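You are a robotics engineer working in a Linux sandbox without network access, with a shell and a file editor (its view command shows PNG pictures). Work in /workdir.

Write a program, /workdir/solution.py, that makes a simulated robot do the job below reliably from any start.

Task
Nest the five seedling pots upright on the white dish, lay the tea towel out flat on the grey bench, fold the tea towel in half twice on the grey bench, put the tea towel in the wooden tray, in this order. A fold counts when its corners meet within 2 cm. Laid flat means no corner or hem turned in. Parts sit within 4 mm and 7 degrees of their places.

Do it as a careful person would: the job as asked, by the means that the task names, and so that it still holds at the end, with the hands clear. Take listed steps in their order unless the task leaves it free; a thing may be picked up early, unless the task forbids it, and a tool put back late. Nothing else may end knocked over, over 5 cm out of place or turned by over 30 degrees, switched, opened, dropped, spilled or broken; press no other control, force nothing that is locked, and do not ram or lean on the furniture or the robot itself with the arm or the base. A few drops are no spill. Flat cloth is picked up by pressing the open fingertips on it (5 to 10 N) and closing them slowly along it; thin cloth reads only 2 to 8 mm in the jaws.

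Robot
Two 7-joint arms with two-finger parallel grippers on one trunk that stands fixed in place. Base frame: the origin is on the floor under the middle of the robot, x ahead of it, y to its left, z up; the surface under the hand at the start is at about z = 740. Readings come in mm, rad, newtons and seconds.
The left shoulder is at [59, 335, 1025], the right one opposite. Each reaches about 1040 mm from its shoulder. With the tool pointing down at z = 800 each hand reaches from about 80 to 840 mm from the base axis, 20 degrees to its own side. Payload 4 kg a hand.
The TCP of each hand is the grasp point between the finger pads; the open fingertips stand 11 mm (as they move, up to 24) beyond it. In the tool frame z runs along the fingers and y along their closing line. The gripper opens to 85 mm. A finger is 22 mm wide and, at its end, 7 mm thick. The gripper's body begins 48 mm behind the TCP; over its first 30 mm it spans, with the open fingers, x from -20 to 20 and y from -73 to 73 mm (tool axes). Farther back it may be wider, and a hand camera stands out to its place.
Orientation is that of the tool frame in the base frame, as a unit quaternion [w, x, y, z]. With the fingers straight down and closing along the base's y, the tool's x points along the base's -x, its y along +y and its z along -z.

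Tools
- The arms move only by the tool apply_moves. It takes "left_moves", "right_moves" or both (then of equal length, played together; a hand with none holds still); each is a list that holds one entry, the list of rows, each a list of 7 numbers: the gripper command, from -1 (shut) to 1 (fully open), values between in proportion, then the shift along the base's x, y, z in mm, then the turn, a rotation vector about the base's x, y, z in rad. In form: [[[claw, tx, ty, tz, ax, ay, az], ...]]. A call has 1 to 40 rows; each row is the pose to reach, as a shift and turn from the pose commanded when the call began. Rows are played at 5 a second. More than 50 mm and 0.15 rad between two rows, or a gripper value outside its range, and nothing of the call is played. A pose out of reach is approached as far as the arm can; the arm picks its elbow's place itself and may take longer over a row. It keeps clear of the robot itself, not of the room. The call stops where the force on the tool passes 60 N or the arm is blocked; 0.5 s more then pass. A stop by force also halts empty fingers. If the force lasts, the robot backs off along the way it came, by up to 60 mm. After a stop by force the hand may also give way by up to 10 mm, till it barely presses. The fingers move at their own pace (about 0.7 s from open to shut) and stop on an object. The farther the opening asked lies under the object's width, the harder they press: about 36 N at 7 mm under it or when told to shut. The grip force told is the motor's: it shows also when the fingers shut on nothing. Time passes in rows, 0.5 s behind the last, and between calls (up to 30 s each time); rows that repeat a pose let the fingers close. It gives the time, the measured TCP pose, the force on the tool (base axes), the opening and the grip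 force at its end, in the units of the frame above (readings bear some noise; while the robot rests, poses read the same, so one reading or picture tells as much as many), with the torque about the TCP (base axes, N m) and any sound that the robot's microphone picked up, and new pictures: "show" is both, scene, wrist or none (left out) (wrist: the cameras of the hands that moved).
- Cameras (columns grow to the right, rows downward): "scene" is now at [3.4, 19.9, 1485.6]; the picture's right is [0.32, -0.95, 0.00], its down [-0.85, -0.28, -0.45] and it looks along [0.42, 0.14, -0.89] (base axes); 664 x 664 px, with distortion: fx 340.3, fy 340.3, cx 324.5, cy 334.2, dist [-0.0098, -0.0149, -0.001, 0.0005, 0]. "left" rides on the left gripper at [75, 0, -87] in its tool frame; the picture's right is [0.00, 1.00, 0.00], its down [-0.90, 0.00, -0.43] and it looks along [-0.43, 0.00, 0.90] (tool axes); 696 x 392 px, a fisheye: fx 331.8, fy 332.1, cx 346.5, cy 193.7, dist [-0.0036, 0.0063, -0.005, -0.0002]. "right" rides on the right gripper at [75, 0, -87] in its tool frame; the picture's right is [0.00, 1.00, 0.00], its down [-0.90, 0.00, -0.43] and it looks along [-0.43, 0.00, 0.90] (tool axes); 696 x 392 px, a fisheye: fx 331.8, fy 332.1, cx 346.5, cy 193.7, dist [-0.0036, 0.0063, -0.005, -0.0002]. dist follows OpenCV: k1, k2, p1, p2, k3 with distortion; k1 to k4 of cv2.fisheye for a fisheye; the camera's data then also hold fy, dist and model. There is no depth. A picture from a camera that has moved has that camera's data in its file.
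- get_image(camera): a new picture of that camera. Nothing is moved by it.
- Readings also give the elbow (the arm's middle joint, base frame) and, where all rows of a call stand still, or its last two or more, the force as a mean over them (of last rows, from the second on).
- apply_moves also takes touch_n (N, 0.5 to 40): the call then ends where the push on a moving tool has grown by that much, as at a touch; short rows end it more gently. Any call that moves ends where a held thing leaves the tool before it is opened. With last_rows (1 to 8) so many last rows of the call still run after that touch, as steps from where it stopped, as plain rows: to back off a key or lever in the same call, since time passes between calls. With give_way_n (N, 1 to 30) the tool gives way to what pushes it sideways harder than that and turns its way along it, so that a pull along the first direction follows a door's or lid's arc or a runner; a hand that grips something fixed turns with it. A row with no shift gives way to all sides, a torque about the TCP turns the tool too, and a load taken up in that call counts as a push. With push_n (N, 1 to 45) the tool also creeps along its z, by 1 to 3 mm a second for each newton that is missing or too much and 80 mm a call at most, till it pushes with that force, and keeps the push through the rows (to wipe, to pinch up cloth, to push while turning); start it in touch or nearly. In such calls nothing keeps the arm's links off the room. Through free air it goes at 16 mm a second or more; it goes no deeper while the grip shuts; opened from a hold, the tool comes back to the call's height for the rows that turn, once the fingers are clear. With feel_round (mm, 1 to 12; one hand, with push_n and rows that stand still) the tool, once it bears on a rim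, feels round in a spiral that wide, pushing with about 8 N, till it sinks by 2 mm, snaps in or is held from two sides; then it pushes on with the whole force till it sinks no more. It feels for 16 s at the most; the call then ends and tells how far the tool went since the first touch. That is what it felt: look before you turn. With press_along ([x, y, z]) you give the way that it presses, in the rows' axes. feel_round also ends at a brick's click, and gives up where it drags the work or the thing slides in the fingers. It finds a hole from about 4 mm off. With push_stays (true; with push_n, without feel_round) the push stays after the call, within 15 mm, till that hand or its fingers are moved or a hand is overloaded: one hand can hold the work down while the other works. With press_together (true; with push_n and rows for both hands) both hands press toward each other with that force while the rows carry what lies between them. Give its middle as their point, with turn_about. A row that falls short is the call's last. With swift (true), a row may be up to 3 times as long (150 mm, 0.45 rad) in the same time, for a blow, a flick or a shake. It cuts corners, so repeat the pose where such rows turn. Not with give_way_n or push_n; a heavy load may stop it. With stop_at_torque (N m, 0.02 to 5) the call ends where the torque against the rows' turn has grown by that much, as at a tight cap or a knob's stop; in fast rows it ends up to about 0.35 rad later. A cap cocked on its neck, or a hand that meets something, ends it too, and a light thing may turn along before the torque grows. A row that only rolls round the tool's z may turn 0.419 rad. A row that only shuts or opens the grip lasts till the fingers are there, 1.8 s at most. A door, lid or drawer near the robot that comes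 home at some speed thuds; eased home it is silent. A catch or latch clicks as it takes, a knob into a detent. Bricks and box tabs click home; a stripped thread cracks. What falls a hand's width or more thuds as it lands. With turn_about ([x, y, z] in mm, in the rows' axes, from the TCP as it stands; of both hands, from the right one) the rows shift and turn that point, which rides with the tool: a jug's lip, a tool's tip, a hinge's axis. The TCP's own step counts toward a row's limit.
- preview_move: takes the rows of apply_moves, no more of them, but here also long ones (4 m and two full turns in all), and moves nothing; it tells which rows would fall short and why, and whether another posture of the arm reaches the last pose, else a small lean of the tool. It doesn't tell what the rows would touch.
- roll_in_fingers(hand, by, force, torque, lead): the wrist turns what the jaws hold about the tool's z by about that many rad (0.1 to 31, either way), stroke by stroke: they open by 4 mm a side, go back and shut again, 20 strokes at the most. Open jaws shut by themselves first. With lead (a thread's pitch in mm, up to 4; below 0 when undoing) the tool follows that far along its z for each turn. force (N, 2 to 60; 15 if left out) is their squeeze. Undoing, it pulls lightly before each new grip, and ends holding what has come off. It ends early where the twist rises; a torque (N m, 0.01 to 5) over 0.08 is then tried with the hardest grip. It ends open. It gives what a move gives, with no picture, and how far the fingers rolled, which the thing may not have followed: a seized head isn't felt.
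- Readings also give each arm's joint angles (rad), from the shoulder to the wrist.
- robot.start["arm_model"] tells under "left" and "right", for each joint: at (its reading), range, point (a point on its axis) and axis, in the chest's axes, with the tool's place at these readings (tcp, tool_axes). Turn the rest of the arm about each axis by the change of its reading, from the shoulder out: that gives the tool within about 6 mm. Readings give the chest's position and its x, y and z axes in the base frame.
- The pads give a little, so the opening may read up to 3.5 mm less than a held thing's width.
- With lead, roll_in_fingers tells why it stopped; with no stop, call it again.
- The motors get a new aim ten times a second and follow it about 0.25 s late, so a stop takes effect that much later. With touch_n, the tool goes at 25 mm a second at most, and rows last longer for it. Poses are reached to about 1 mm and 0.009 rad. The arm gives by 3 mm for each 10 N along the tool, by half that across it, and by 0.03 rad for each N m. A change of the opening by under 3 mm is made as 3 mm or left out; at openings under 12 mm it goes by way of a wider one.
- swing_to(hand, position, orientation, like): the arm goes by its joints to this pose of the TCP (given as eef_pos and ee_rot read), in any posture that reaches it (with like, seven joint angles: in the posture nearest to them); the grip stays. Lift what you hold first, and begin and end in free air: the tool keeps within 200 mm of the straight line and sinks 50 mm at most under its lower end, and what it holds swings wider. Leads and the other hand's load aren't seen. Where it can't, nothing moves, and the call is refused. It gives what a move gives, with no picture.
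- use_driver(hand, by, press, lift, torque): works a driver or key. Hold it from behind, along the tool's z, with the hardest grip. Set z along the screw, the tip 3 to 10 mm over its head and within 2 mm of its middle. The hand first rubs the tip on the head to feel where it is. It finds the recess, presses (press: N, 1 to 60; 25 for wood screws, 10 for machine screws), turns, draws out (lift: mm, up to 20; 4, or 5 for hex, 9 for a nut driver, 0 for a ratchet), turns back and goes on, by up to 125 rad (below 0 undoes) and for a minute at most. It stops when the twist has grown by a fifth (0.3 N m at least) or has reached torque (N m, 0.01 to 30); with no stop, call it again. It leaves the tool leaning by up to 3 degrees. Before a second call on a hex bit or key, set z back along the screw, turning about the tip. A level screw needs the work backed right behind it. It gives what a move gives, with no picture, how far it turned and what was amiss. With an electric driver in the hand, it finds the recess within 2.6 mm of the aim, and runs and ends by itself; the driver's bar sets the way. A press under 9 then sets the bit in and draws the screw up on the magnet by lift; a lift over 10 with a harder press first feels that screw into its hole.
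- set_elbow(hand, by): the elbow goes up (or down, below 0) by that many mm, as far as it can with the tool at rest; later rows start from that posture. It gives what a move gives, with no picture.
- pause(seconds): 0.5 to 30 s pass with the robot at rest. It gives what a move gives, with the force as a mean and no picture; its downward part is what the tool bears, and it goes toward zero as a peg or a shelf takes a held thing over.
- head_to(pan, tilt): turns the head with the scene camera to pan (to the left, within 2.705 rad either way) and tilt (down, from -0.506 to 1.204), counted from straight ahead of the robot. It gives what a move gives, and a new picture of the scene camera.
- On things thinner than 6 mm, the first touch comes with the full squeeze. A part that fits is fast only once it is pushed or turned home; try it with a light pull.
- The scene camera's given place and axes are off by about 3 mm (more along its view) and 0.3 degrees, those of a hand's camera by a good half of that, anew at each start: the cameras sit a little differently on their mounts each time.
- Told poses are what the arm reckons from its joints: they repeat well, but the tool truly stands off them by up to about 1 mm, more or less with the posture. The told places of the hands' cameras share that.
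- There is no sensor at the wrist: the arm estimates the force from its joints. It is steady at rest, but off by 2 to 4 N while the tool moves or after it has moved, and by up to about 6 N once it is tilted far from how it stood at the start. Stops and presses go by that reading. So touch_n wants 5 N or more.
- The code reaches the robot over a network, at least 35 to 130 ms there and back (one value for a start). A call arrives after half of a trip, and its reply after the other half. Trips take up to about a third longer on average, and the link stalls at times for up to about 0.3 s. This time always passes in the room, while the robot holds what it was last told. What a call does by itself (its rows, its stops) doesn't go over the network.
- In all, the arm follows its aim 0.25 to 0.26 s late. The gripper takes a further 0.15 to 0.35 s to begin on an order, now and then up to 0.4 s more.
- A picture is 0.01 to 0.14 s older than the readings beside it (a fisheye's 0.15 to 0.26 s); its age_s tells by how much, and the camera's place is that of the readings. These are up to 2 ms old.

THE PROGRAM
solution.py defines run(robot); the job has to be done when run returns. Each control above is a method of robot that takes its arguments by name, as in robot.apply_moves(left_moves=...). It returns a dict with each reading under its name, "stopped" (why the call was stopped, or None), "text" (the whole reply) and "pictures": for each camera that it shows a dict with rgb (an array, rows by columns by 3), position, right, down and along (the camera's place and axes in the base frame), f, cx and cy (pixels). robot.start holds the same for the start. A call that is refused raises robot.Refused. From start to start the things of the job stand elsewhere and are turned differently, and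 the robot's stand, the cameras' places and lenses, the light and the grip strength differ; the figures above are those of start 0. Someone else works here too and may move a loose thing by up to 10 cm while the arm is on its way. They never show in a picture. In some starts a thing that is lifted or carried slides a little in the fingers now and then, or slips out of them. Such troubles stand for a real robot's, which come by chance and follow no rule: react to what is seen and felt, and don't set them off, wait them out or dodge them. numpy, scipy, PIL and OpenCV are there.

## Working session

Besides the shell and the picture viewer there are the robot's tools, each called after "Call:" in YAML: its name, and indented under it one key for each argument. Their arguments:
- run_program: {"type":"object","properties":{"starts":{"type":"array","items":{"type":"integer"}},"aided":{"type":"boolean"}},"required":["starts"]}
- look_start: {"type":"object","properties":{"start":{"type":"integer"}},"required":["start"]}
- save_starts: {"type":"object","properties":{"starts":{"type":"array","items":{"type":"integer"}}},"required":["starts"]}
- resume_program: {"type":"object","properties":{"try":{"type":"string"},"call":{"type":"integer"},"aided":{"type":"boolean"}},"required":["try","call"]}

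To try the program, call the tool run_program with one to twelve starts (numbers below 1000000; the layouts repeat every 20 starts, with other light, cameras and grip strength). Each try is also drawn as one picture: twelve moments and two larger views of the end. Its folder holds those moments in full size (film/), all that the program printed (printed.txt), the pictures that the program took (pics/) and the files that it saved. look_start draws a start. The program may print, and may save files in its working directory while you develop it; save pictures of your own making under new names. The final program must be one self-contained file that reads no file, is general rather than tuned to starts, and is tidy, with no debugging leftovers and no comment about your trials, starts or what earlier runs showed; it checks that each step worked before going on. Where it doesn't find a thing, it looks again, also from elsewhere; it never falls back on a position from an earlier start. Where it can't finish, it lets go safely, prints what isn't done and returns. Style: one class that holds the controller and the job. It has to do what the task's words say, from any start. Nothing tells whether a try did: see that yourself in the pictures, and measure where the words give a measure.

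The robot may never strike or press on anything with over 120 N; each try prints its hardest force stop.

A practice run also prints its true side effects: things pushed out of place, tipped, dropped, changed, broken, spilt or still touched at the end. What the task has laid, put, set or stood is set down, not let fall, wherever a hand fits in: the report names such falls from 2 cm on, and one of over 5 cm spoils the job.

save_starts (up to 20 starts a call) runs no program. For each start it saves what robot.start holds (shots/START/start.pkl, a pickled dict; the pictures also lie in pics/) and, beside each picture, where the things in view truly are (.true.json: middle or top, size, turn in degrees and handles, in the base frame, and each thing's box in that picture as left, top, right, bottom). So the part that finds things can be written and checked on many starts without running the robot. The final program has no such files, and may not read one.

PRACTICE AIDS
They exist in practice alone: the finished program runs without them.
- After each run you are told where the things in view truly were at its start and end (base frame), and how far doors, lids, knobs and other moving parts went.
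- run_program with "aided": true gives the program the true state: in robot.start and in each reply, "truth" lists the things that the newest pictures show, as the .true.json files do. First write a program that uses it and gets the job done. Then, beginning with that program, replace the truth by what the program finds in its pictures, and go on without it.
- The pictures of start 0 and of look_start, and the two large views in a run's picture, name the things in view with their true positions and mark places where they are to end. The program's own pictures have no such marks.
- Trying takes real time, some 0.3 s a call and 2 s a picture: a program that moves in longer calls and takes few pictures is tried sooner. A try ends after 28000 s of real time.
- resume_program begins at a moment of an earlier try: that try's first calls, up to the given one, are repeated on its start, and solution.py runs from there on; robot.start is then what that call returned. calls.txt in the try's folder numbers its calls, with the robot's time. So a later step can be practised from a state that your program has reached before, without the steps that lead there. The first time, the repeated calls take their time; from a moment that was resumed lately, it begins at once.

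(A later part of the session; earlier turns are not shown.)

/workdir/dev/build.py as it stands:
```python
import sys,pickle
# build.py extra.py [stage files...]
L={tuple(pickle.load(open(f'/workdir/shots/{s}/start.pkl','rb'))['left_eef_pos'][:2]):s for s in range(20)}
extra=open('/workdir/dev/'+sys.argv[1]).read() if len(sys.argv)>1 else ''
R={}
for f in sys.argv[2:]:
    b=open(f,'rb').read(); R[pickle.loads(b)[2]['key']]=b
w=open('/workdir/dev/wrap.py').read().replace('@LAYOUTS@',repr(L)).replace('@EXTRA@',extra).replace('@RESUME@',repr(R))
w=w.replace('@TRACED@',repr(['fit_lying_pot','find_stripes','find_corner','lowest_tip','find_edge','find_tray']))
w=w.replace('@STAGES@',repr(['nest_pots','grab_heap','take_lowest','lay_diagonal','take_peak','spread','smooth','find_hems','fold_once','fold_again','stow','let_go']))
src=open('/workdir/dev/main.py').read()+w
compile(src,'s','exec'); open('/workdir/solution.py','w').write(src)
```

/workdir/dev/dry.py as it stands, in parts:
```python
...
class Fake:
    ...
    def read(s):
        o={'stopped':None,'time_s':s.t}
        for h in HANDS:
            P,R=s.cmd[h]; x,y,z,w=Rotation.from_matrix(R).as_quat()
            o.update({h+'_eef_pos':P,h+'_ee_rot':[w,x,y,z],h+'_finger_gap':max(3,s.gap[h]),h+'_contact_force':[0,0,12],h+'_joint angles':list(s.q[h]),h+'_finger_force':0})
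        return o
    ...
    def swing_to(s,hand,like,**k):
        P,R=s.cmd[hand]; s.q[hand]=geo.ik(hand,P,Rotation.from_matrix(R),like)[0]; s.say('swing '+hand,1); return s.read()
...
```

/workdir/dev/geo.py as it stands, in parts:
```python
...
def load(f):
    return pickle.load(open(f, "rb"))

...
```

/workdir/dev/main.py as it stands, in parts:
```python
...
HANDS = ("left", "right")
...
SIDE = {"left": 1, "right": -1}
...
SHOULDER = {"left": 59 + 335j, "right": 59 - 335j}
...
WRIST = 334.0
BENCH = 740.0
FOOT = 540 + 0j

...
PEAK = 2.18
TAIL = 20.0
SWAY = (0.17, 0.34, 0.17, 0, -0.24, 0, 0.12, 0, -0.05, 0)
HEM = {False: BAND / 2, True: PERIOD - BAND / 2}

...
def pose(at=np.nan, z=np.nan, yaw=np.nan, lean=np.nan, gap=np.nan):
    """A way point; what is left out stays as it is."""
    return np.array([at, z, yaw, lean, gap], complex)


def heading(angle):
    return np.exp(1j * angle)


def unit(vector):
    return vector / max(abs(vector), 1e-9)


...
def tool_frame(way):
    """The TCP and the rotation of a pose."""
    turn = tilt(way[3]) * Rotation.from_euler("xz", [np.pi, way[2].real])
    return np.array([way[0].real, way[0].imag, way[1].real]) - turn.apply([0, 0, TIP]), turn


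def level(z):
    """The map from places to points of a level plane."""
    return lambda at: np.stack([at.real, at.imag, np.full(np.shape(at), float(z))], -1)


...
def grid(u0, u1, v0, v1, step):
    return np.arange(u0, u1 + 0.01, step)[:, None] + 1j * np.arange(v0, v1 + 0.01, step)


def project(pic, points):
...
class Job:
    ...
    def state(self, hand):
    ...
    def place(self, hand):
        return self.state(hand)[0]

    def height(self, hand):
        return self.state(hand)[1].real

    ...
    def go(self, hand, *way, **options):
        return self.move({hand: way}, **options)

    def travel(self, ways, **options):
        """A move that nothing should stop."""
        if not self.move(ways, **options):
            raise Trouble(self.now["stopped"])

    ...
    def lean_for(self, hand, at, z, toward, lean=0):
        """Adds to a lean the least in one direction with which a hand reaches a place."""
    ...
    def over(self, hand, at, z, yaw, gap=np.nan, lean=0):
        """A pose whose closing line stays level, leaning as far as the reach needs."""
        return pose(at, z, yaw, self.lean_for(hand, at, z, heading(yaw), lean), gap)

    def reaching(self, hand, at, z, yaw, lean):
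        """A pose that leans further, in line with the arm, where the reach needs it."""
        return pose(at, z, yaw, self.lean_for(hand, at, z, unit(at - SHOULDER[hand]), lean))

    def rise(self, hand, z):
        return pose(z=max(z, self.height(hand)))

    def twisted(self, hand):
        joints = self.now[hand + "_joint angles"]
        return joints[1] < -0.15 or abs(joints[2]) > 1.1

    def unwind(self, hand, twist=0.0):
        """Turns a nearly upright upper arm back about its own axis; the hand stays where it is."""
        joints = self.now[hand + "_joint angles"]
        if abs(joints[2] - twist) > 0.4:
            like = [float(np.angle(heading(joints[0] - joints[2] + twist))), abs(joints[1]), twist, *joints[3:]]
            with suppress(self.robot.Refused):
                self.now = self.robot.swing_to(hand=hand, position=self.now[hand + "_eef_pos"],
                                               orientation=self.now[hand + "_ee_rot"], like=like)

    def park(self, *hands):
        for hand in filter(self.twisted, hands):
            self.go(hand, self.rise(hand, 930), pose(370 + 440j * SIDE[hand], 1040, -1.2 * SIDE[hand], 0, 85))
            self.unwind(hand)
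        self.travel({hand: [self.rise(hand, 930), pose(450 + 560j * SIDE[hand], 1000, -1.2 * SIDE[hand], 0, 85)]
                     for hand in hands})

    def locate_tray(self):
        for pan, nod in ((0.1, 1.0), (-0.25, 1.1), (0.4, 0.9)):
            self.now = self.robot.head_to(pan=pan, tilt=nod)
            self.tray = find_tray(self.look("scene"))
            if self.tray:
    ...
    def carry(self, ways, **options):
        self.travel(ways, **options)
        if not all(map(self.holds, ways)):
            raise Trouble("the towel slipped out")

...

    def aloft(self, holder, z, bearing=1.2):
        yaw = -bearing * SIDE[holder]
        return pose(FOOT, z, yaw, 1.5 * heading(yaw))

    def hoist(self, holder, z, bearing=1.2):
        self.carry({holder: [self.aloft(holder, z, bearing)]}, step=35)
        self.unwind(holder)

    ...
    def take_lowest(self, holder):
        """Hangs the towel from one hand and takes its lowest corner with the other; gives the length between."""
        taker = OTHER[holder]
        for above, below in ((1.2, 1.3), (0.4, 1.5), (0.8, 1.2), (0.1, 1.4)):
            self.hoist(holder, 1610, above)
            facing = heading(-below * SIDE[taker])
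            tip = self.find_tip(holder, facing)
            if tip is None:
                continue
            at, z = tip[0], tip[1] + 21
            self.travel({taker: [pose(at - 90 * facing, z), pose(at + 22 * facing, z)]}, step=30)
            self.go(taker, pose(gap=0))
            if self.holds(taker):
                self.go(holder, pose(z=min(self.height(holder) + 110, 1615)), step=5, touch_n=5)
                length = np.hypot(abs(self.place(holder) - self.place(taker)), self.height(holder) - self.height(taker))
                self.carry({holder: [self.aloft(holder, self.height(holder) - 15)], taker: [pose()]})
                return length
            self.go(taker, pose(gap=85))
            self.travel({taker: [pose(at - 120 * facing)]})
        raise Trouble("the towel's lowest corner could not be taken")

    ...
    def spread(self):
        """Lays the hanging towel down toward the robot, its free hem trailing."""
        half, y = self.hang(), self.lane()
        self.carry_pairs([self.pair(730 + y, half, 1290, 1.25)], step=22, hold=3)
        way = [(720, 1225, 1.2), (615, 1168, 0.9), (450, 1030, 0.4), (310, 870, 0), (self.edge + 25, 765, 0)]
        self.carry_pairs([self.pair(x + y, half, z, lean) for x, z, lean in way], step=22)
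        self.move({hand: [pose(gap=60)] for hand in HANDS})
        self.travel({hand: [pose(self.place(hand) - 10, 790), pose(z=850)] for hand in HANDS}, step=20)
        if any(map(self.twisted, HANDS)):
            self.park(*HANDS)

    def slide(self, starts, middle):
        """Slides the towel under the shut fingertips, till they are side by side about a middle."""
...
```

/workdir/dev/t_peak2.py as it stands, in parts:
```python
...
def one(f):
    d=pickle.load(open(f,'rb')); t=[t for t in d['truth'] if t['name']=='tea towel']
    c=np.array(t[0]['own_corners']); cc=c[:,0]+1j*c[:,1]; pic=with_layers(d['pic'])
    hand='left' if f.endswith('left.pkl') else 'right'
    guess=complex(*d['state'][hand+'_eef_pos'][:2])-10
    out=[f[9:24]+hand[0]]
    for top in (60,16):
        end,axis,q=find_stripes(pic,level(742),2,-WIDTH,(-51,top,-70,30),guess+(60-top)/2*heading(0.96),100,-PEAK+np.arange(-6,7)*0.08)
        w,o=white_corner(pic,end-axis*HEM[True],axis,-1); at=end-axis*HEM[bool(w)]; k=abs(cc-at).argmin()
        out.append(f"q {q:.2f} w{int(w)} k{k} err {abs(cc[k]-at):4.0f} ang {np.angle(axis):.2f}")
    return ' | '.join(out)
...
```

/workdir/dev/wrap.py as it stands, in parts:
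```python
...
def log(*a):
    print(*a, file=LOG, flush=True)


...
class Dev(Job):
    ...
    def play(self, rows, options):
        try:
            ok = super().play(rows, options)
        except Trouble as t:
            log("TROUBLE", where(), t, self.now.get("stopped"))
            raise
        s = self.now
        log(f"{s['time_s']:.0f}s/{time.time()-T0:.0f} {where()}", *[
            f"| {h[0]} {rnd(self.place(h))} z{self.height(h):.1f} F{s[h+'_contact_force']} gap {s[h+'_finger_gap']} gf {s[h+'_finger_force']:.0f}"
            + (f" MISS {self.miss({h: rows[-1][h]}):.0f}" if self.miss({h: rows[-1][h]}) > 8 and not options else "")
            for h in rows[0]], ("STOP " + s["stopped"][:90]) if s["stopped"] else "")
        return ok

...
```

```bash
cd /workdir && cat dev/geo.py | head -60; grep -n "take_lowest_747\|hand_over\|hoist" runs/023_start93/log.txt | head -12 | cut -c1-200; python - <<'E'
import pickle
S=pickle.load(open('/workdir/shots/0/start.pkl','rb'))
print(S['arm_model']['left'])
E
```

```text
import numpy as np, cv2, pickle
from scipy.spatial.transform import Rotation as Rot

def project(pic, P):
    P = np.asarray(P, float)
    d = P - pic["position"]
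    x, y, z = d @ pic["right"], d @ pic["down"], d @ pic["along"]
    k = pic["dist"]
    if pic["model"] == "fisheye":
        r = np.hypot(x, y) + 1e-9
        t = np.arctan2(r, z)
        s = t * (1 + k[0] * t**2 + k[1] * t**4 + k[2] * t**6 + k[3] * t**8) / r
        u, v = x * s, y * s
    else:
        z = np.maximum(z, 1e-3)
        a, b = x / z, y / z
        r2 = np.minimum(a * a + b * b, 2.5)
        s = 1 + k[0] * r2 + k[1] * r2**2 + k[4] * r2**3
        u = a * s + 2 * k[2] * a * b + k[3] * (r2 + 2 * a * a)
        v = b * s + k[2] * (r2 + 2 * b * b) + 2 * k[3] * a * b
    return np.stack([pic["f"] * u + pic["cx"], pic["fy"] * v + pic["cy"]], -1)

def ortho(pic, x0, x1, y0, y1, z=741, res=1.0):
    xs = np.arange(x1, x0, -res); ys = np.arange(y1, y0, -res)
    X, Y = np.meshgrid(xs, ys, indexing="ij")
    uv = project(pic, np.stack([X, Y, np.full_like(X, z)], -1)).astype(np.float32)
    return cv2.remap(pic["rgb"], uv[..., 0], uv[..., 1], cv2.INTER_CUBIC)

def load(f):
    return pickle.load(open(f, "rb"))

MODEL = load("/workdir/shots/0/start.pkl")["arm_model"]
CHEST = np.array([0, 0, 1024.7])

def fk(h, q):
    m = MODEL[h]
    R, t = np.eye(3), np.zeros(3)
    pts, axes = [], []
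    for p, a, q0, qi in zip(m["point"], m["axis"], m["at"], q):
        p, a = np.array(p), np.array(a)
        pts.append(R @ p + t + CHEST); axes.append(R @ a)
        Ri = Rot.from_rotvec(a * (qi - q0)).as_matrix()
        t = R @ (p - Ri @ p) + t
        R = R @ Ri
    return R @ m["tcp"] + t + CHEST, R @ np.array(m["tool_axes"]).T, np.array(pts), np.array(axes)

def ik(h, p, r, q, iters=60):
    q = np.array(q, float)
    lo, hi = np.array(MODEL[h]["range"]).T
    for _ in range(iters):
        P, R, pts, axes = fk(h, q)
        e = np.r_[(p - P) / 300, Rot.from_matrix(r.as_matrix() @ R.T).as_rotvec()]
        if np.linalg.norm(e) < 1e-3: break
        J = np.vstack([np.cross(axes, P - pts).T / 300, axes.T])
        free = np.ones(7)
        for _ in range(2):
            Jf = J * free
            dq = Jf.T @ np.linalg.solve(Jf @ Jf.T + 0.003 * np.eye(6), e)
            free = free * ~(((q <= lo + 0.02) & (dq < 0)) | ((q >= hi - 0.02) & (dq > 0)))
        q = np.clip(q + dq * min(1, 0.3 / max(np.abs(dq).max(), 1e-9)), lo + 0.02, hi - 0.02)
20:43s/103 hoist_710 | l 539.7+0.1j z1609.6 F[-0.5, 1.0, -3.6] gap 6.1 gf 21 
58:78s/266 hoist_710 | l 539.3+0.8j z1610.6 F[2.1, -0.7, -1.7] gap 5.7 gf 20 
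95:121s/457 take_lowest_747 | l 540.2-0.3j z1209.1 F[0.8, 1.8, -5.8] gap 5.7 gf 21 | r 544.5-12.0j z966.5 F[-0.1, -3.0, 2.9] gap 1.9 gf 29 
96:125s/480 hand_over_757 | l 540.4+99.7j z1305.0 F[2.5, 1.7, -1.2] gap 5.7 gf 20 | r 539.9-60.0j z1420.2 F[0.9, -3.2, 0.2] gap 1.9 gf 29 
97:127s/488 hand_over_759 | l 540.2+99.7j z1305.0 F[2.5, 1.7, -1.8] gap 85.1 gf 0 
98:128s/492 hand_over_760 | l 539.7+200.9j z1305.0 F[0.0, 1.0, -3.1] gap 85.1 gf 0 
102:137s/519 hoist_710 | r 540.1-0.3j z1610.0 F[0.4, -2.5, 1.3] gap 1.9 gf 29 
118:161s/604 take_lowest_747 | r 539.1+0.1j z1509.9 F[1.3, -2.7, -0.5] gap 1.9 gf 29 | l 613.0-49.4j z973.5 F[0.8, 3.9, 0.6] gap 1.9 gf 28 
132:205s/753 hoist_710 | r 539.9+0.1j z1399.5 F[0.7, -2.2, 1.9] gap 1.9 gf 29 
145:238s/869 hoist_710 | l 539.1-0.3j z1609.1 F[0.1, 0.9, -4.8] gap 6.1 gf 20 
176:275s/1017 take_lowest_747 | l 539.2+0.2j z1296.2 F[0.7, 1.4, -4.0] gap 6.1 gf 21 | r 533.9-25.5j z958.6 F[0.5, -1.3, 4.6] gap 1.9 gf 29 
177:279s/1034 hand_over_757 | l 540.5+100.1j z1261.3 F[0.3, 1.5, -3.1] gap 6.1 gf 21 | r 539.8-60.2j z1420.1 F[0.9, -1.7, 1.3] gap 1.9 gf 29 
{'at': [-0.11903, 0.52831, 0.60441, 1.39871, -0.30107, 1.30795, -2.40419], 'range': [[-3.05433, 3.05433], [-2.19911, 2.19911], [-3.05433, 3.05433], [0.03491, 2.53073], [-3.05433, 3.05433], [-2.04204, 2.04204], [-3.05433, 3.05433]], 'point': [[60.0, 330.0, -128.4], [59.4, 335.3, 0.0], [163.9, 354.3, 181.7], [272.9, 362.0, 361.6], [425.6, 492.5, 305.4], [501.4, 561.2, 277.8], [501.4, 561.0, 110.4]], 'axis': [[0.0, 0.0, -1.0], [-0.1187, 0.9929, 0.0], [0.5005, 0.0598, 0.8637], [-0.585, 0.7587, 0.2864], [0.7145, 0.6493, -0.2606], [-0.6725, 0.7401, 0.0002], [-0.0007, -0.0004, -1.0]], 'slides': [False, False, False, False, False, False, False], 'tcp': [501.3, 560.9, -31.7], 'tool_axes': [[-1.0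, -0.0002, 0.0007], [-0.0002, 1.0, -0.0004], [-0.0007, -0.0004, -1.0]]}
```

```bash
cd /workdir && python - <<'E'
s=open('dev/main.py').read()
def rep(old,new):
    global s
    assert s.count(old)==1,old
    s=s.replace(old,new)
rep('''        """A pose whose closing line stays level, leaning as far as the reach needs."""
        return pose(at, z, yaw, self.lean_for(hand, at, z, heading(yaw), lean), gap)

    def reaching(self, hand, at, z, yaw, lean):
        """A pose that leans further, in line with the arm, where the reach needs it."""
        return pose(at, z, yaw, self.lean_for(hand, at, z, unit(at - SHOULDER[hand]), lean))
''','''        """A pose that leans as far as the reach needs, if possible so that its closing line stays level."""
        with suppress(Trouble):
            return pose(at, z, yaw, self.lean_for(hand, at, z, heading(yaw), lean), gap)
        return self.reaching(hand, at, z, yaw, lean, gap)

    def reaching(self, hand, at, z, yaw, lean, gap=np.nan):
        """A pose that leans further, in line with the arm, where the reach needs it."""
        return pose(at, z, yaw, self.lean_for(hand, at, z, unit(at - SHOULDER[hand]), lean), gap)
''')
rep('''                self.go(holder, pose(z=min(self.height(holder) + 110, 1615)), step=5, touch_n=5)
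                length = np.hypot(abs(self.place(holder) - self.place(taker)), self.height(holder) - self.height(taker))
                self.carry({holder: [self.aloft(holder, self.height(holder) - 15)], taker: [pose()]})
                return length
            self.go(taker, pose(gap=85))
            self.travel({taker: [pose(at - 120 * facing)]})
''','''                top = self.height(holder)
                dip = [self.aloft(holder, top, bearing, 0.8) for bearing in (above, 1.2) if above != 1.2]
                self.carry({holder: [*dip, self.aloft(holder, top + 20)], taker: [pose()]})
                return np.hypot(abs(at - FOOT), top - z) + SLACK
            self.go(taker, pose(gap=85))
            self.travel({taker: [pose(at - 120 * facing)]})
''')
rep('''            self.hoist(holder, 1610, above)
''','''            if above != 1.2:
                self.carry({holder: [pose(z=1580)]}, step=35)
            self.hoist(holder, 1610, above)
''')
rep('''    def aloft(self, holder, z, bearing=1.2):
        yaw = -bearing * SIDE[holder]
        return pose(FOOT, z, yaw, 1.5 * heading(yaw))
''','''    def aloft(self, holder, z, bearing=1.2, lean=1.5):
        yaw = -bearing * SIDE[holder]
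        return self.over(holder, FOOT, z, yaw, lean=lean * heading(yaw)) if lean < 1.5 else pose(FOOT, z, yaw, lean * heading(yaw))
''')
rep("TAIL = 20.0\n","TAIL = 20.0\nSLACK = 60.0\n")
rep('''        if any(map(self.twisted, HANDS)):
            self.park(*HANDS)
''','''        if any(map(self.twisted, HANDS)):
            self.park(*HANDS)
        self.unwind("right", -0.3)
''')
open('dev/main.py','w').write(s)
w=open('dev/wrap.py').read()
w=w.replace('''gf {s[h+'_finger_force']:.0f}"
''','''gf {s[h+'_finger_force']:.0f} J{np.round(s[h+'_joint angles'],1).tolist()}".replace(", ", ",")
''')
open('dev/wrap.py','w').write(w)
E
cat > dev/x12.py <<'E'
    def J(self, what):
        log(what, self.now["time_s"], self.now["left_joint angles"], self.now["left_elbow"], self.now["left_eef_pos"])

    def flip(self):
        self.travel({"left": [self.aloft("left", 1610)]})
        self.unwind("left")
        self.travel({"left": [self.aloft("left", 1610, 0.4), pose(z=1210), self.aloft("left", 1210), pose(FOOT + 200j, 1300)]})
        self.J("flipped")
        Job.park(self, "left")
        self.J("parked")

    def swing(self, way, like):
        tcp, turn = tool_frame(way)
        x, y, z, w = turn.as_quat()
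        try:
            self.now = self.robot.swing_to(hand="left", position=list(map(float, tcp)), orientation=[float(v) for v in (w, x, y, z)], like=like)
        except self.robot.Refused as r:
            log("refused", r)
        self.J("swung")

    def work(self):
        self.park(*HANDS)
        self.J("start")
        if self.layout == 0:
            for z in (1100, 1200, 1300, 1400, 1500):
                self.travel({"left": [self.aloft("left", 1610)]})
                self.unwind("left")
                self.travel({"left": [self.aloft("left", 1610, 0.4), pose(z=z)]})
                self.J(f"low {z}")
                for b in (0.4, 0.6, 1.2):
                    self.travel({"left": [self.aloft("left", z, b, 0.8)]})
                self.travel({"left": [self.aloft("left", z + 20)]})
                self.J("back")
            return
        self.flip()
        home = [-0.55, 0.4, 0.0, 1.5, 0.0, 1.3, 1.7]
        if self.layout == 1:
            self.swing(self.state("left"), home)
            self.swing(pose(450 + 560j + 320 * heading(0.52), 1240, -1.2, 1.2 * heading(0.52)), [-0.55, 0.4, 0.0, 1.5, 0.0, 0.1, 1.7])
        else:
            self.go("left", pose(450 + 560j + 300 * heading(0.52), 1190, -1.2, 1.1 * heading(0.52)))
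            self.J("straight")
            self.swing(self.state("left"), [-0.55, 0.4, 0.0, 1.5, 0.0, 0.2, 1.7])
        Job.park(self, "left")
        self.J("parked")
E
python dev/build.py x12.py
```

```text
(no output)
```

Call:
run_program:
  starts: [0,1,2]
  aided: true

```text
start 0: the program ran to its end; ended at 98 s after 34 calls; force stops 0; side effects: none; picture: runs/024_start0/film.png
truly, at the start (base frame, mm): white dish middle [507.0, 508.0, 746.0], turned -81.0 degrees; seedling pot middle [267.0, 610.0, 768.0], turned -66.0 degrees; seedling pot middle [284.0, 511.0, 768.0], turned -86.0 degrees; seedling pot middle [356.0, 599.0, 768.0], turned -85.0 degrees; seedling pot middle [401.0, 497.0, 768.0], turned -69.0 degrees; seedling pot middle [490.0, 595.0, 768.0], turned -90.0 degrees; tea towel middle [448.0, 157.0, 766.0], its own corners [[466.0, 305.0, 741.0], [388.0, 156.0, 743.0], [527.0, 67.0, 741.0], [435.0, 152.0, 816.0]], 20% lying open; grey bench top [580.0, 180.0, 740.0], turned 90.0 degrees; linen tray top [392.0, -193.0, 746.0], turned -81.0 degrees; wooden tray middle [392.0, -193.0, 755.0], turned -81.0 degrees
truly, at the end (base frame, mm): white dish middle [507.0, 508.0, 746.0], turned -81.0 degrees; seedling pot middle [267.0, 610.0, 768.0], turned -66.0 degrees; seedling pot middle [284.0, 511.0, 768.0], turned -86.0 degrees; seedling pot middle [356.0, 599.0, 768.0], turned -85.0 degrees; seedling pot middle [401.0, 497.0, 768.0], turned -69.0 degrees; seedling pot middle [490.0, 595.0, 768.0], turned -90.0 degrees; tea towel middle [448.0, 157.0, 766.0], its own corners [[466.0, 305.0, 741.0], [388.0, 156.0, 743.0], [527.0, 67.0, 741.0], [435.0, 152.0, 816.0]], 20% lying open; grey bench top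 [580.0, 180.0, 740.0], turned 90.0 degrees; linen tray top [392.0, -193.0, 746.0], turned -81.0 degrees

start 1: the program ran to its end; ended at 57 s after 11 calls; force stops 0; side effects: none; picture: runs/024_start1/film.png
truly, at the start (base frame, mm): white dish middle [506.0, 419.0, 746.0], turned -80.0 degrees; seedling pot middle [268.0, 535.0, 768.0], turned -103.0 degrees; seedling pot middle [279.0, 438.0, 768.0], turned -97.0 degrees; seedling pot middle [386.0, 573.0, 768.0], turned -80.0 degrees; seedling pot middle [390.0, 477.0, 768.0], turned -77.0 degrees; seedling pot middle [491.0, 543.0, 768.0], turned -118.0 degrees; tea towel middle [448.0, 107.0, 766.0], its own corners [[466.0, 255.0, 741.0], [388.0, 107.0, 743.0], [527.0, 18.0, 741.0], [435.0, 103.0, 816.0]], 20% lying open; grey bench top [580.0, 130.0, 740.0], turned 90.0 degrees; linen tray top [488.0, -188.0, 746.0], turned -71.0 degrees; wooden tray middle [488.0, -188.0, 755.0], turned -71.0 degrees
truly, at the end (base frame, mm): white dish middle [506.0, 419.0, 746.0], turned -80.0 degrees; seedling pot middle [268.0, 535.0, 768.0], turned -103.0 degrees; seedling pot middle [279.0, 438.0, 768.0], turned -97.0 degrees; seedling pot middle [386.0, 573.0, 768.0], turned -80.0 degrees; seedling pot middle [390.0, 477.0, 768.0], turned -77.0 degrees; seedling pot middle [491.0, 543.0, 768.0], turned -118.0 degrees; tea towel middle [448.0, 107.0, 766.0], its own corners [[466.0, 255.0, 741.0], [388.0, 107.0, 743.0], [527.0, 18.0, 741.0], [435.0, 103.0, 816.0]], 20% lying open; grey bench top [580.0, 130.0, 740.0], turned 90.0 degrees; linen tray top [488.0, -188.0, 746.0], turned -71.0 degrees

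start 2: the program ran to its end; ended at 49 s after 11 calls; force stops 0; side effects: none; picture: runs/024_start2/film.png
truly, at the start (base frame, mm): white dish middle [516.0, 462.0, 746.0], turned -72.0 degrees; seedling pot middle [278.0, 589.0, 768.0], turned -87.0 degrees; seedling pot middle [291.0, 503.0, 768.0], turned -110.0 degrees; seedling pot middle [407.0, 607.0, 768.0], turned -84.0 degrees; seedling pot middle [382.0, 470.0, 768.0], turned -76.0 degrees; seedling pot middle [490.0, 595.0, 768.0], turned -90.0 degrees; tea towel middle [448.0, 157.0, 766.0], its own corners [[466.0, 305.0, 741.0], [388.0, 156.0, 743.0], [527.0, 67.0, 741.0], [435.0, 152.0, 816.0]], 20% lying open; grey bench top [580.0, 180.0, 740.0], turned 90.0 degrees; linen tray top [477.0, -170.0, 746.0], turned -72.0 degrees; wooden tray middle [477.0, -170.0, 755.0], turned -72.0 degrees
truly, at the end (base frame, mm): white dish middle [516.0, 462.0, 746.0], turned -72.0 degrees; seedling pot middle [278.0, 589.0, 768.0], turned -87.0 degrees; seedling pot middle [291.0, 503.0, 768.0], turned -110.0 degrees; seedling pot middle [407.0, 607.0, 768.0], turned -84.0 degrees; seedling pot middle [382.0, 470.0, 768.0], turned -76.0 degrees; seedling pot middle [490.0, 595.0, 768.0], turned -90.0 degrees; tea towel middle [448.0, 157.0, 766.0], its own corners [[466.0, 305.0, 741.0], [388.0, 156.0, 743.0], [527.0, 67.0, 741.0], [435.0, 152.0, 816.0]], 20% lying open; grey bench top [580.0, 180.0, 740.0], turned 90.0 degrees; linen tray top [477.0, -170.0, 746.0], turned -72.0 degrees
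```

```bash
cd /workdir && grep -hE "^(start|low|back|flipped|parked|swung|straight|refused|Trace|  File|.*Error|.*Trouble)" runs/024_start*/log.txt | cut -c1-300
```

```text
start 7.3 [-0.744, 0.382, -0.304, 1.475, 0.117, 1.3, 1.625] [169.9, 439.1, 1416.0] [449.8, 560.0, 1024.2]
low 1100 21.0 [0.473, 0.412, -0.478, 2.389, 2.592, 1.258, -2.786] [209.9, 259.9, 1411.1] [518.3, 9.6, 1102.8]
back 29.5 [-0.77, 1.175, -1.587, 2.068, 0.559, -0.122, 0.646] [329.0, 606.9, 1193.0] [530.9, 22.2, 1122.0]
low 1200 43.6 [0.506, 0.12, -0.389, 2.239, 2.457, 0.857, -2.63] [105.0, 312.0, 1443.0] [517.5, 8.4, 1202.1]
back 52.0 [-0.843, 0.897, -1.637, 1.93, -1.25, 0.173, 2.176] [266.9, 581.0, 1291.9] [531.4, 22.2, 1220.6]
low 1300 63.3 [1.002, -0.066, 0.138, 2.03, 2.131, 0.553, -2.232] [50.0, 355.1, 1445.2] [517.0, 9.2, 1301.6]
back 71.2 [0.206, 0.141, 0.176, 1.744, -1.649, 1.175, 1.88] [120.0, 323.3, 1441.0] [531.1, 22.1, 1321.9]
low 1400 78.1 [0.916, -0.117, 0.047, 1.756, 1.571, 0.469, -1.595] [35.2, 372.0, 1442.9] [516.5, 8.0, 1401.9]
back 85.3 [0.087, 0.106, 0.038, 1.459, -1.491, 1.15, 1.531] [105.1, 332.0, 1442.9] [531.6, 22.7, 1422.2]
low 1500 91.3 [0.934, -0.101, 0.077, 1.424, 1.007, 0.538, -0.955] [39.1, 367.1, 1443.1] [518.3, 10.2, 1502.4]
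back 97.7 [0.197, 0.143, 0.182, 1.096, -1.388, 1.216, 1.183] [121.1, 323.0, 1440.8] [530.9, 22.0, 1522.3]
start 7.2 [-0.822, 0.398, -0.424, 1.471, 0.166, 1.306, 1.583] [165.0, 451.9, 1413.9] [450.0, 559.8, 1023.5]
flipped 28.6 [-2.927, -0.412, -2.098, 1.639, 1.431, -2.053, -1.234] [225.9, 278.1, 1407.9] [531.6, 221.7, 1301.1]
parked 35.2 [-2.988, -0.654, -1.822, 1.452, 2.51, -1.515, -0.796] [316.0, 277.0, 1355.2] [450.2, 560.0, 1024.2]
swung 50.0 [-0.55, 0.368, -0.023, 1.471, 0.01, 1.306, 1.728] [186.0, 413.9, 1416.9] [450.4, 559.5, 1024.6]
swung 54.0 [-0.579, 0.375, -0.068, 1.374, 0.08, 0.195, 1.662] [186.1, 419.0, 1416.9] [708.7, 707.8, 1249.2]
parked 57.0 [-0.62, 0.37, -0.12, 1.478, 0.044, 1.297, 1.698] [179.8, 421.9, 1417.0] [449.7, 559.9, 1023.0]
start 7.0 [-0.745, 0.386, -0.307, 1.47, 0.117, 1.304, 1.628] [171.1, 439.9, 1416.0] [450.1, 559.9, 1024.2]
flipped 27.5 [-2.923, -0.41, -2.091, 1.637, 1.433, -2.051, -1.236] [225.0, 277.8, 1408.9] [531.6, 222.3, 1301.9]
parked 33.5 [-2.99, -0.654, -1.824, 1.452, 2.51, -1.513, -0.798] [315.9, 276.9, 1355.1] [449.7, 560.4, 1023.5]
straight 36.8 [-3.056, -0.571, -2.0, 1.424, 1.754, -0.625, -0.396] [290.0, 296.1, 1376.0] [691.6, 699.2, 1199.9]
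swung 45.8 [-0.595, 0.37, -0.082, 1.45, 0.049, 0.225, 1.7] [181.8, 419.0, 1417.1] [691.3, 698.4, 1199.6]
parked 48.6 [-0.609, 0.37, -0.105, 1.471, 0.04, 1.306, 1.703] [181.1, 421.0, 1416.9] [449.6, 560.8, 1025.1]
```

```bash
cd /workdir && python - <<'E'
s=open('dev/main.py').read()
def rep(old,new):
    global s
    assert s.count(old)==1,old
    s=s.replace(old,new)
rep('''    def aloft(self, holder, z, bearing=1.2, lean=1.5):
        yaw = -bearing * SIDE[holder]
        return self.over(holder, FOOT, z, yaw, lean=lean * heading(yaw)) if lean < 1.5 else pose(FOOT, z, yaw, lean * heading(yaw))
''','''    def aloft(self, holder, z, bearing=1.2):
        yaw = -bearing * SIDE[holder]
        return pose(FOOT, z, yaw, 1.5 * heading(yaw))
''')
rep('''                dip = [self.aloft(holder, top, bearing, 0.8) for bearing in (above, 1.2) if above != 1.2]
''','''                dip = [self.over(holder, FOOT, top, -turn * SIDE[holder]) for turn in (above, 1.2) if above != 1.2 and top < 1450]
''')
rep('''        return joints[1] < -0.15 or abs(joints[2]) > 1.1
''','''        return joints[1] < -0.15 or abs(joints[2]) > 1.1 or joints[5] < 0

    def swing(self, hand, like):
        with suppress(self.robot.Refused):
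            self.now = self.robot.swing_to(hand=hand, position=self.now[hand + "_eef_pos"],
                                           orientation=self.now[hand + "_ee_rot"], like=like)
''')
rep('''            like = [float(np.angle(heading(joints[0] - joints[2] + twist))), abs(joints[1]), twist, *joints[3:]]
            with suppress(self.robot.Refused):
                self.now = self.robot.swing_to(hand=hand, position=self.now[hand + "_eef_pos"],
                                               orientation=self.now[hand + "_ee_rot"], like=like)
''','''            self.swing(hand, [float(np.angle(heading(joints[0] - joints[2] + twist))), abs(joints[1]), twist, *joints[3:]])
''')
rep('''        for hand in filter(self.twisted, hands):
            self.go(hand, self.rise(hand, 930), pose(370 + 440j * SIDE[hand], 1040, -1.2 * SIDE[hand], 0, 85))
            self.unwind(hand)
        self.travel({hand: [self.rise(hand, 930), pose(450 + 560j * SIDE[hand], 1000, -1.2 * SIDE[hand], 0, 85)]
                     for hand in hands})
''','''        try:
            self.travel({hand: [self.rise(hand, 930), pose(450 + 560j * SIDE[hand], 1000, -1.2 * SIDE[hand], 0, 85)]
                         for hand in hands})
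        finally:
            for hand in filter(self.twisted, hands):
                self.swing(hand, REST)
''')
rep("BENCH = 740.0\n","REST = [-0.55, 0.4, 0.0, 1.5, 0.0, 1.3, 1.7]\nBENCH = 740.0\n")
open('dev/main.py','w').write(s)
E
grep -B12 -E "let_go.*(does not show|lie flat)" runs/023_start*/log.txt | grep -E "take_peak_800|view_sides|find_stripes|find_corner|let_go" | sed 's/runs.023_start//; s/.log.txt//' | cut -c1-200
```

```text
82-    s094_take_peak_800_right [[369, 270, 741], [247, -143, 743], [434, -12, 745], [207, 374, 811]] open 0.4
82-      find_stripes -> (365.5+267.0j, <-104.0, 0.39)
82:== let_go <run_path>.Trouble: a corner of the towel does not show
88-    s030_take_peak_800_left [[385, 329, 747], [261, -78, 847], [468, 110, 742], [274, 475, 742]] open 0.48
88-      find_stripes -> (373.6+311.9j, <-142.1, 0.67)
88:== let_go <run_path>.Trouble: a corner of the towel does not show
88-738s/2534 view_sides_843 | l 451.0+446.5j z959.3 F[1.0, -0.9, -1.9] gap 85.2 gf 0 | r 450.9+176.3j z960.7 F[1.1, -0.6, 0.0] gap 85.2 gf 0 
88-    s095_view_sides_844_left [[247, 454, 741], [743, 436, 749], [725, 104, 741], [241, 111, 741]] open 0.97
88-    s096_view_sides_844_right [[247, 454, 741], [743, 436, 749], [725, 104, 741], [241, 111, 741]] open 0.97
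88-      find_stripes -> (698.7+442.6j, <177.7, 1.00)
88-      find_corner -> (741.4+440.8j, <177.7, True, True)
88-      find_stripes -> (679.1+104.2j, <174.3, 1.00)
88-      find_corner -> (685.5+103.6j, <174.3, False, True)
88-      find_stripes -> (256.9+452.9j, <-0.5, 1.00)
88-      find_corner -> (250.4+453.0j, <-0.5, False, True)
88-      find_stripes -> (246.7+113.7j, <-0.9, 1.00)
88-      find_corner -> (240.2+113.8j, <-0.9, False, True)
88:== let_go <run_path>.Trouble: the towel does not lie flat
89-    s036_take_peak_800_left [[245, 384, 775], [259, -94, 800], [450, 53, 741], [276, 442, 741]] open 0.44
89-      find_stripes -> (417.1+216.7j, <-89.3, 0.29)
89:== let_go <run_path>.Trouble: a corner of the towel does not show
89-    s077_take_peak_800_left [[260, -7, 815], [443, 347, 756], [191, 480, 749], [446, 187, 748]] open 0.38
89-      find_stripes -> (493.8+183.8j, <-90.5, 0.30)
89:== let_go <run_path>.Trouble: a corner of the towel does not show
90-866s/2932 view_sides_843 | l 449.4+320.0j z959.8 F[-2.1, 0.8, 0.4] gap 85.3 gf 0 | r 449.1+50.1j z960.5 F[0.0, 0.4, -1.4] gap 85.3 gf 0 
90-    s123_view_sides_844_left [[208, 21, 754], [688, 14, 741], [699, 361, 741], [204, 363, 741]] open 1.0
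90-    s124_view_sides_844_right [[208, 21, 754], [688, 14, 741], [699, 361, 741], [204, 363, 741]] open 1.0
90-      find_stripes -> (655.4+359.0j, <-177.4, 1.00)
90-      find_corner -> (698.1+360.9j, <-177.4, True, True)
90-      find_stripes -> (656.9+15.2j, <179.8, 1.00)
90-      find_corner -> (699.6+15.0j, <179.8, True, False)
90-      find_stripes -> (211.8+360.0j, <-0.1, 1.00)
90-      find_corner -> (205.3+360.0j, <-0.1, False, True)
90-      find_stripes -> (209.0+18.2j, <0.1, 1.00)
90-      find_corner -> (202.5+18.1j, <0.1, False, True)
90:== let_go <run_path>.Trouble: the towel does not lie flat
94-353s/1246 view_sides_843 | l 490.2+317.8j z899.4 F[-2.1, 1.6, -1.6] gap 85.1 gf 0 | r 490.3+47.7j z899.2 F[-0.2, -0.3, 1.4] gap 85.1 gf 0 
94-    s056_view_sides_844_left [[161, -73, 741], [210, 326, 755], [138, 39, 766], [332, 61, 745]] open 0.32
94-    s057_view_sides_844_right [[161, -73, 741], [210, 326, 755], [138, 39, 766], [332, 61, 745]] open 0.32
94-      find_stripes -> (590.3+431.8j, <157.5, 0.00)
94-      find_stripes -> (448.7-153.8j, <-151.6, 0.00)
94:== let_go <run_path>.Trouble: the towel's far hem does not show
```

```bash
cd /workdir && cat > dev/corner_sheet.py <<'E'
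import sys,glob,pickle,re; sys.path.insert(0,'dev')
import numpy as np, cv2
from main import *
out,cols,pat=sys.argv[1],int(sys.argv[2]),sys.argv[3]
ims=[]
for f in sum([sorted(glob.glob(d+'/s*'+pat+'.pkl')) for d in sys.argv[4:]],[]):
    D=pickle.load(open(f,'rb')); pic=D['pic']
    t=[t for t in D['truth'] if t['name']=='tea towel']
    if not t: continue
    c=np.array(t[0]['own_corners'],float); z=c[:,0]+1j*c[:,1]
    u,v=project(pic,c); S=4; R=45
    u0,v0=int(u.mean()),int(v.mean())
    im=np.pad(pic['rgb'],((R,R),(R,R),(0,0)))[v0:v0+2*R,u0:u0+2*R,::-1]
    if im.shape[:2]!=(2*R,2*R): continue
    im=cv2.resize(im,None,fx=S,fy=S,interpolation=cv2.INTER_CUBIC)
    for k in range(4): cv2.circle(im,(int((u[k]-u0+R+.5)*S),int((v[k]-v0+R+.5)*S)),2,(0,0,255),-1)
    cv2.putText(im,f.split('/')[1][4:].replace('start','')+' '+f.split('/')[-1][1:4]+' %.0f'%abs(z[:,None]-z).max(),(4,16),0,.6,(0,140,0),2)
    ims.append(im)
while len(ims)%cols: ims.append(ims[0]*0)
cv2.imwrite(out,np.vstack([np.hstack(ims[i:i+cols]) for i in range(0,len(ims),cols)]))
E
python dev/corner_sheet.py /tmp/a.png 4 'survey_quarter_974_left' runs/023_*; python dev/corner_sheet.py /tmp/b.png 4 'survey_quarter_1241_left' runs/023_*
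```

```text
(no output)
```

View /tmp/a.png

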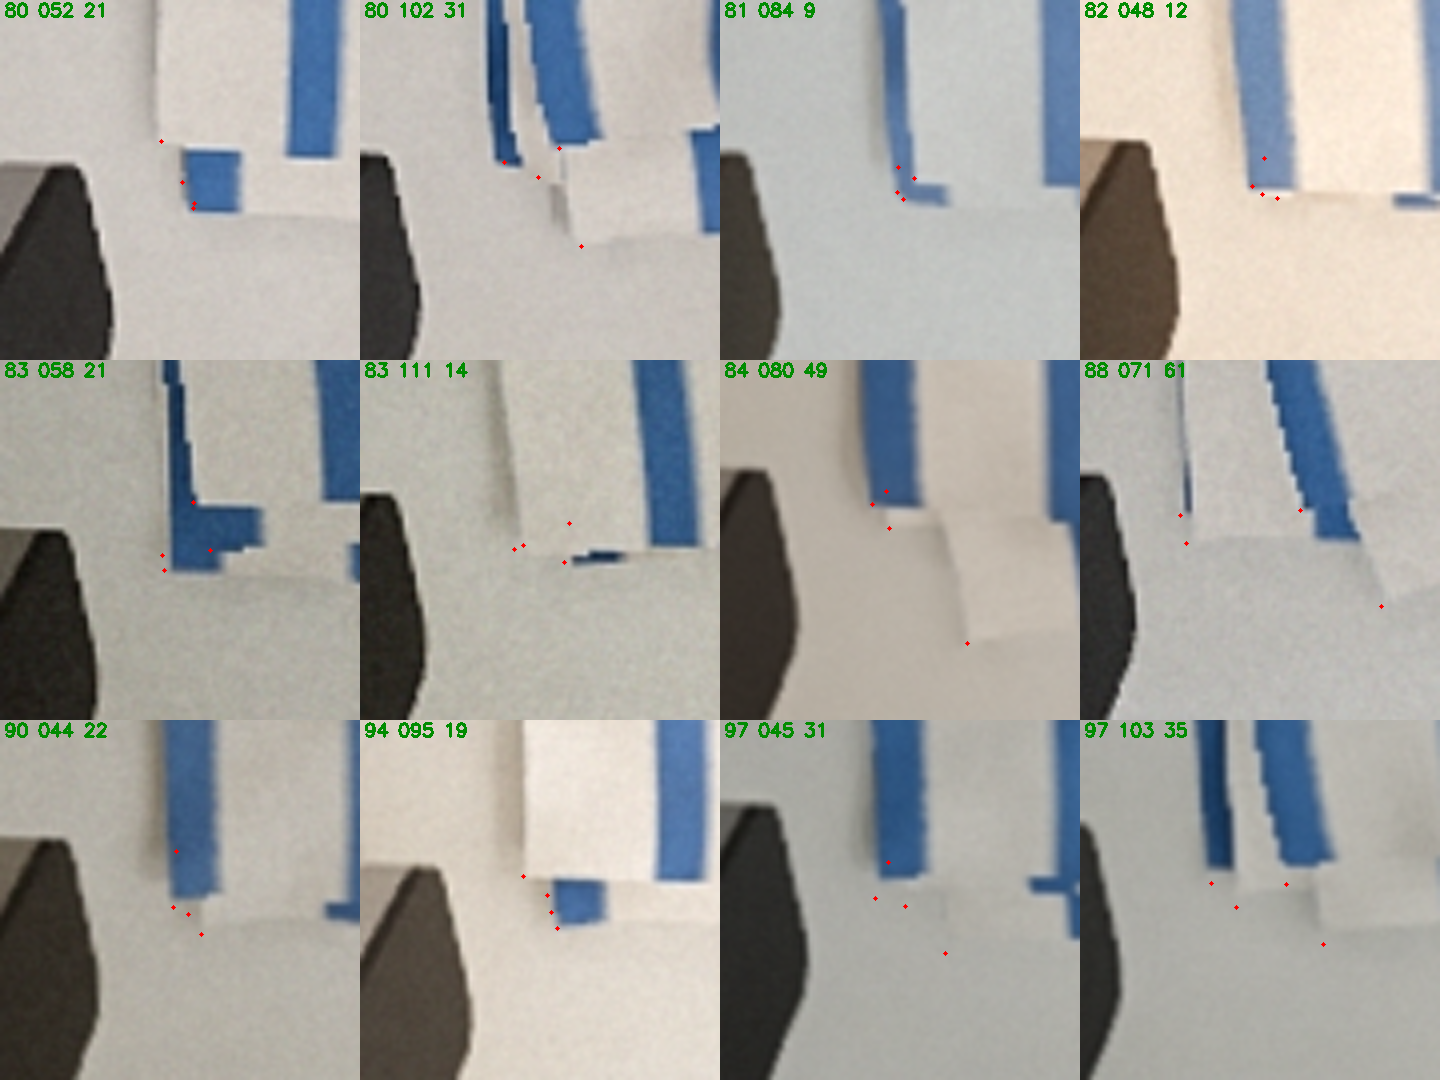

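View /tmp/b.png

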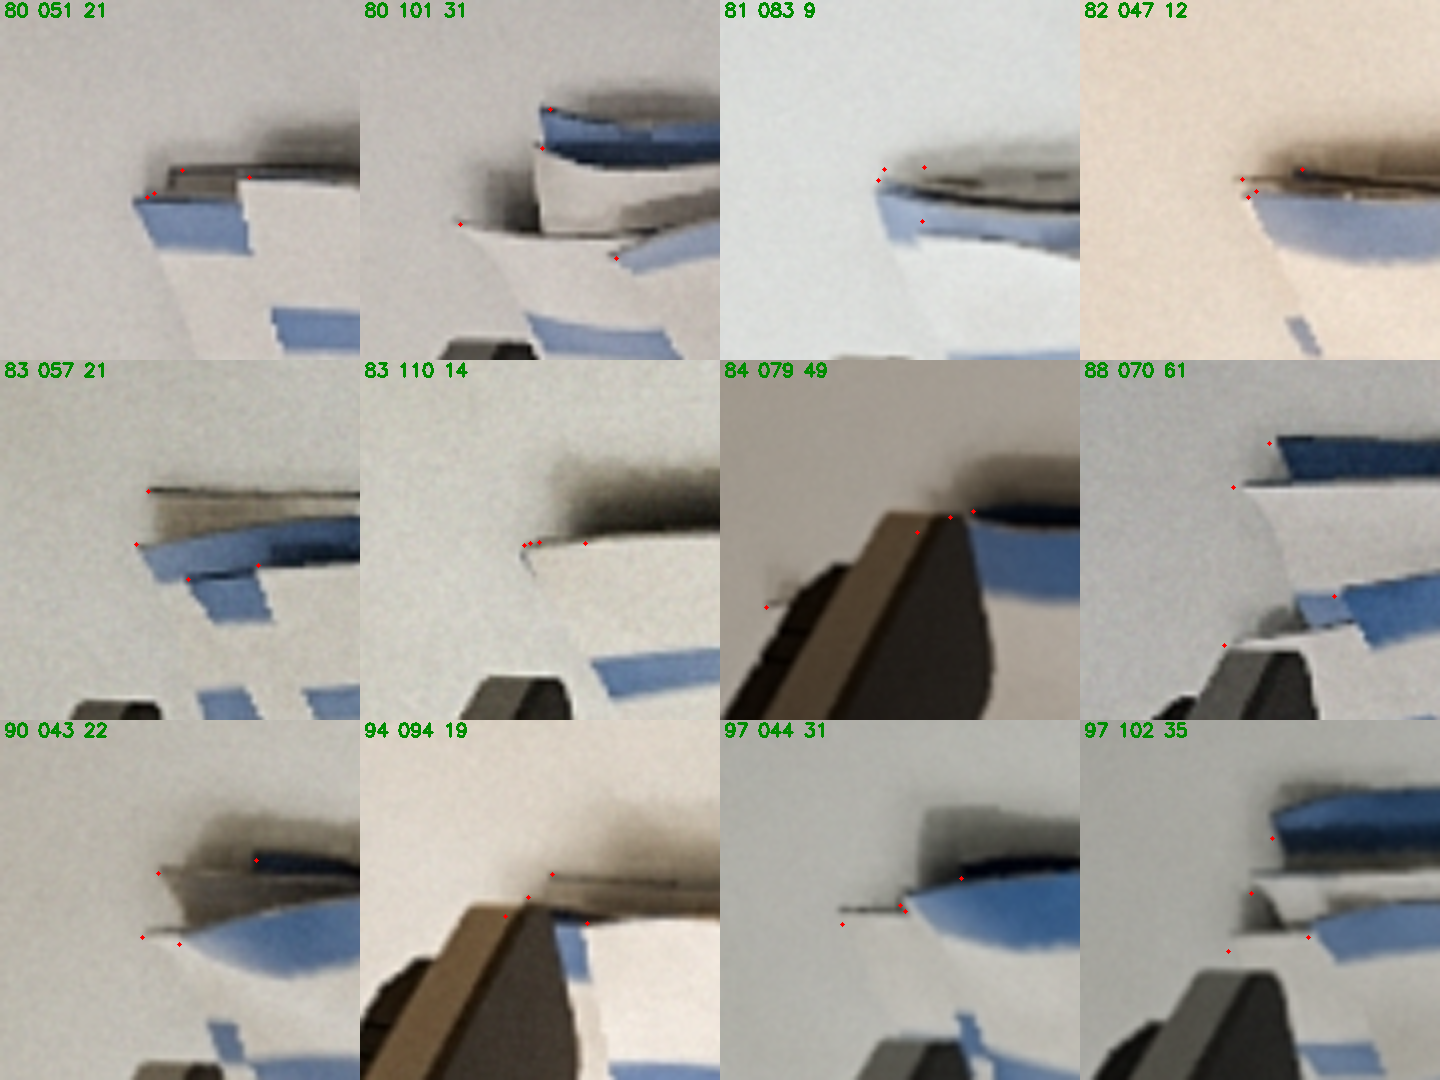

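```bash
cd /workdir && cat > dev/quarter_sheet.py <<'E'
import sys,glob,pickle,re; sys.path.insert(0,'dev')
import numpy as np, cv2
from main import *
out,cols,pat=sys.argv[1],int(sys.argv[2]),sys.argv[3]
ims=[]
for f in sum([sorted(glob.glob(d+'/s*'+pat+'.pkl')) for d in sys.argv[4:]],[]):
    D=pickle.load(open(f,'rb')); pic=D['pic']
    t=[t for t in D['truth'] if t['name']=='tea towel']
    if not t: continue
    c=np.array(t[0]['own_corners'],float); z=c[:,0]+1j*c[:,1]; m=complex(*t[0]['centre'][:2])
    r=pic['right']; ax=complex(r[0],r[1]); ax=unit(ax)*np.sign(ax.real)
    g=grid(-165,165,-120,120,0.75)[::-1,::-1]
    u,v=project(pic,level(c[:,2].mean()+2)(m+ax*g))
    im=cv2.remap(pic['rgb'][:,:,::-1].copy(),u.astype(np.float32),v.astype(np.float32),cv2.INTER_CUBIC)
    for p in (z-m)/ax: cv2.circle(im,(int((120-p.imag)/.75),int((165-p.real)/.75)),2,(0,0,255),-1)
    cv2.putText(im,f.split('/')[1][1:].replace('start','')+' '+f.split('/')[-1][1:4]+' %.0f'%abs(z[:,None]-z).max(),(4,16),0,.6,(0,140,0),2)
    ims.append(im)
while len(ims)%cols: ims.append(ims[0]*0)
cv2.imwrite(out,np.vstack([np.hstack(ims[i:i+cols]) for i in range(0,len(ims),cols)]))
E
python dev/quarter_sheet.py /tmp/a.png 6 'survey_quarter_974_*' runs/023_*
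```

```text
(no output)
```

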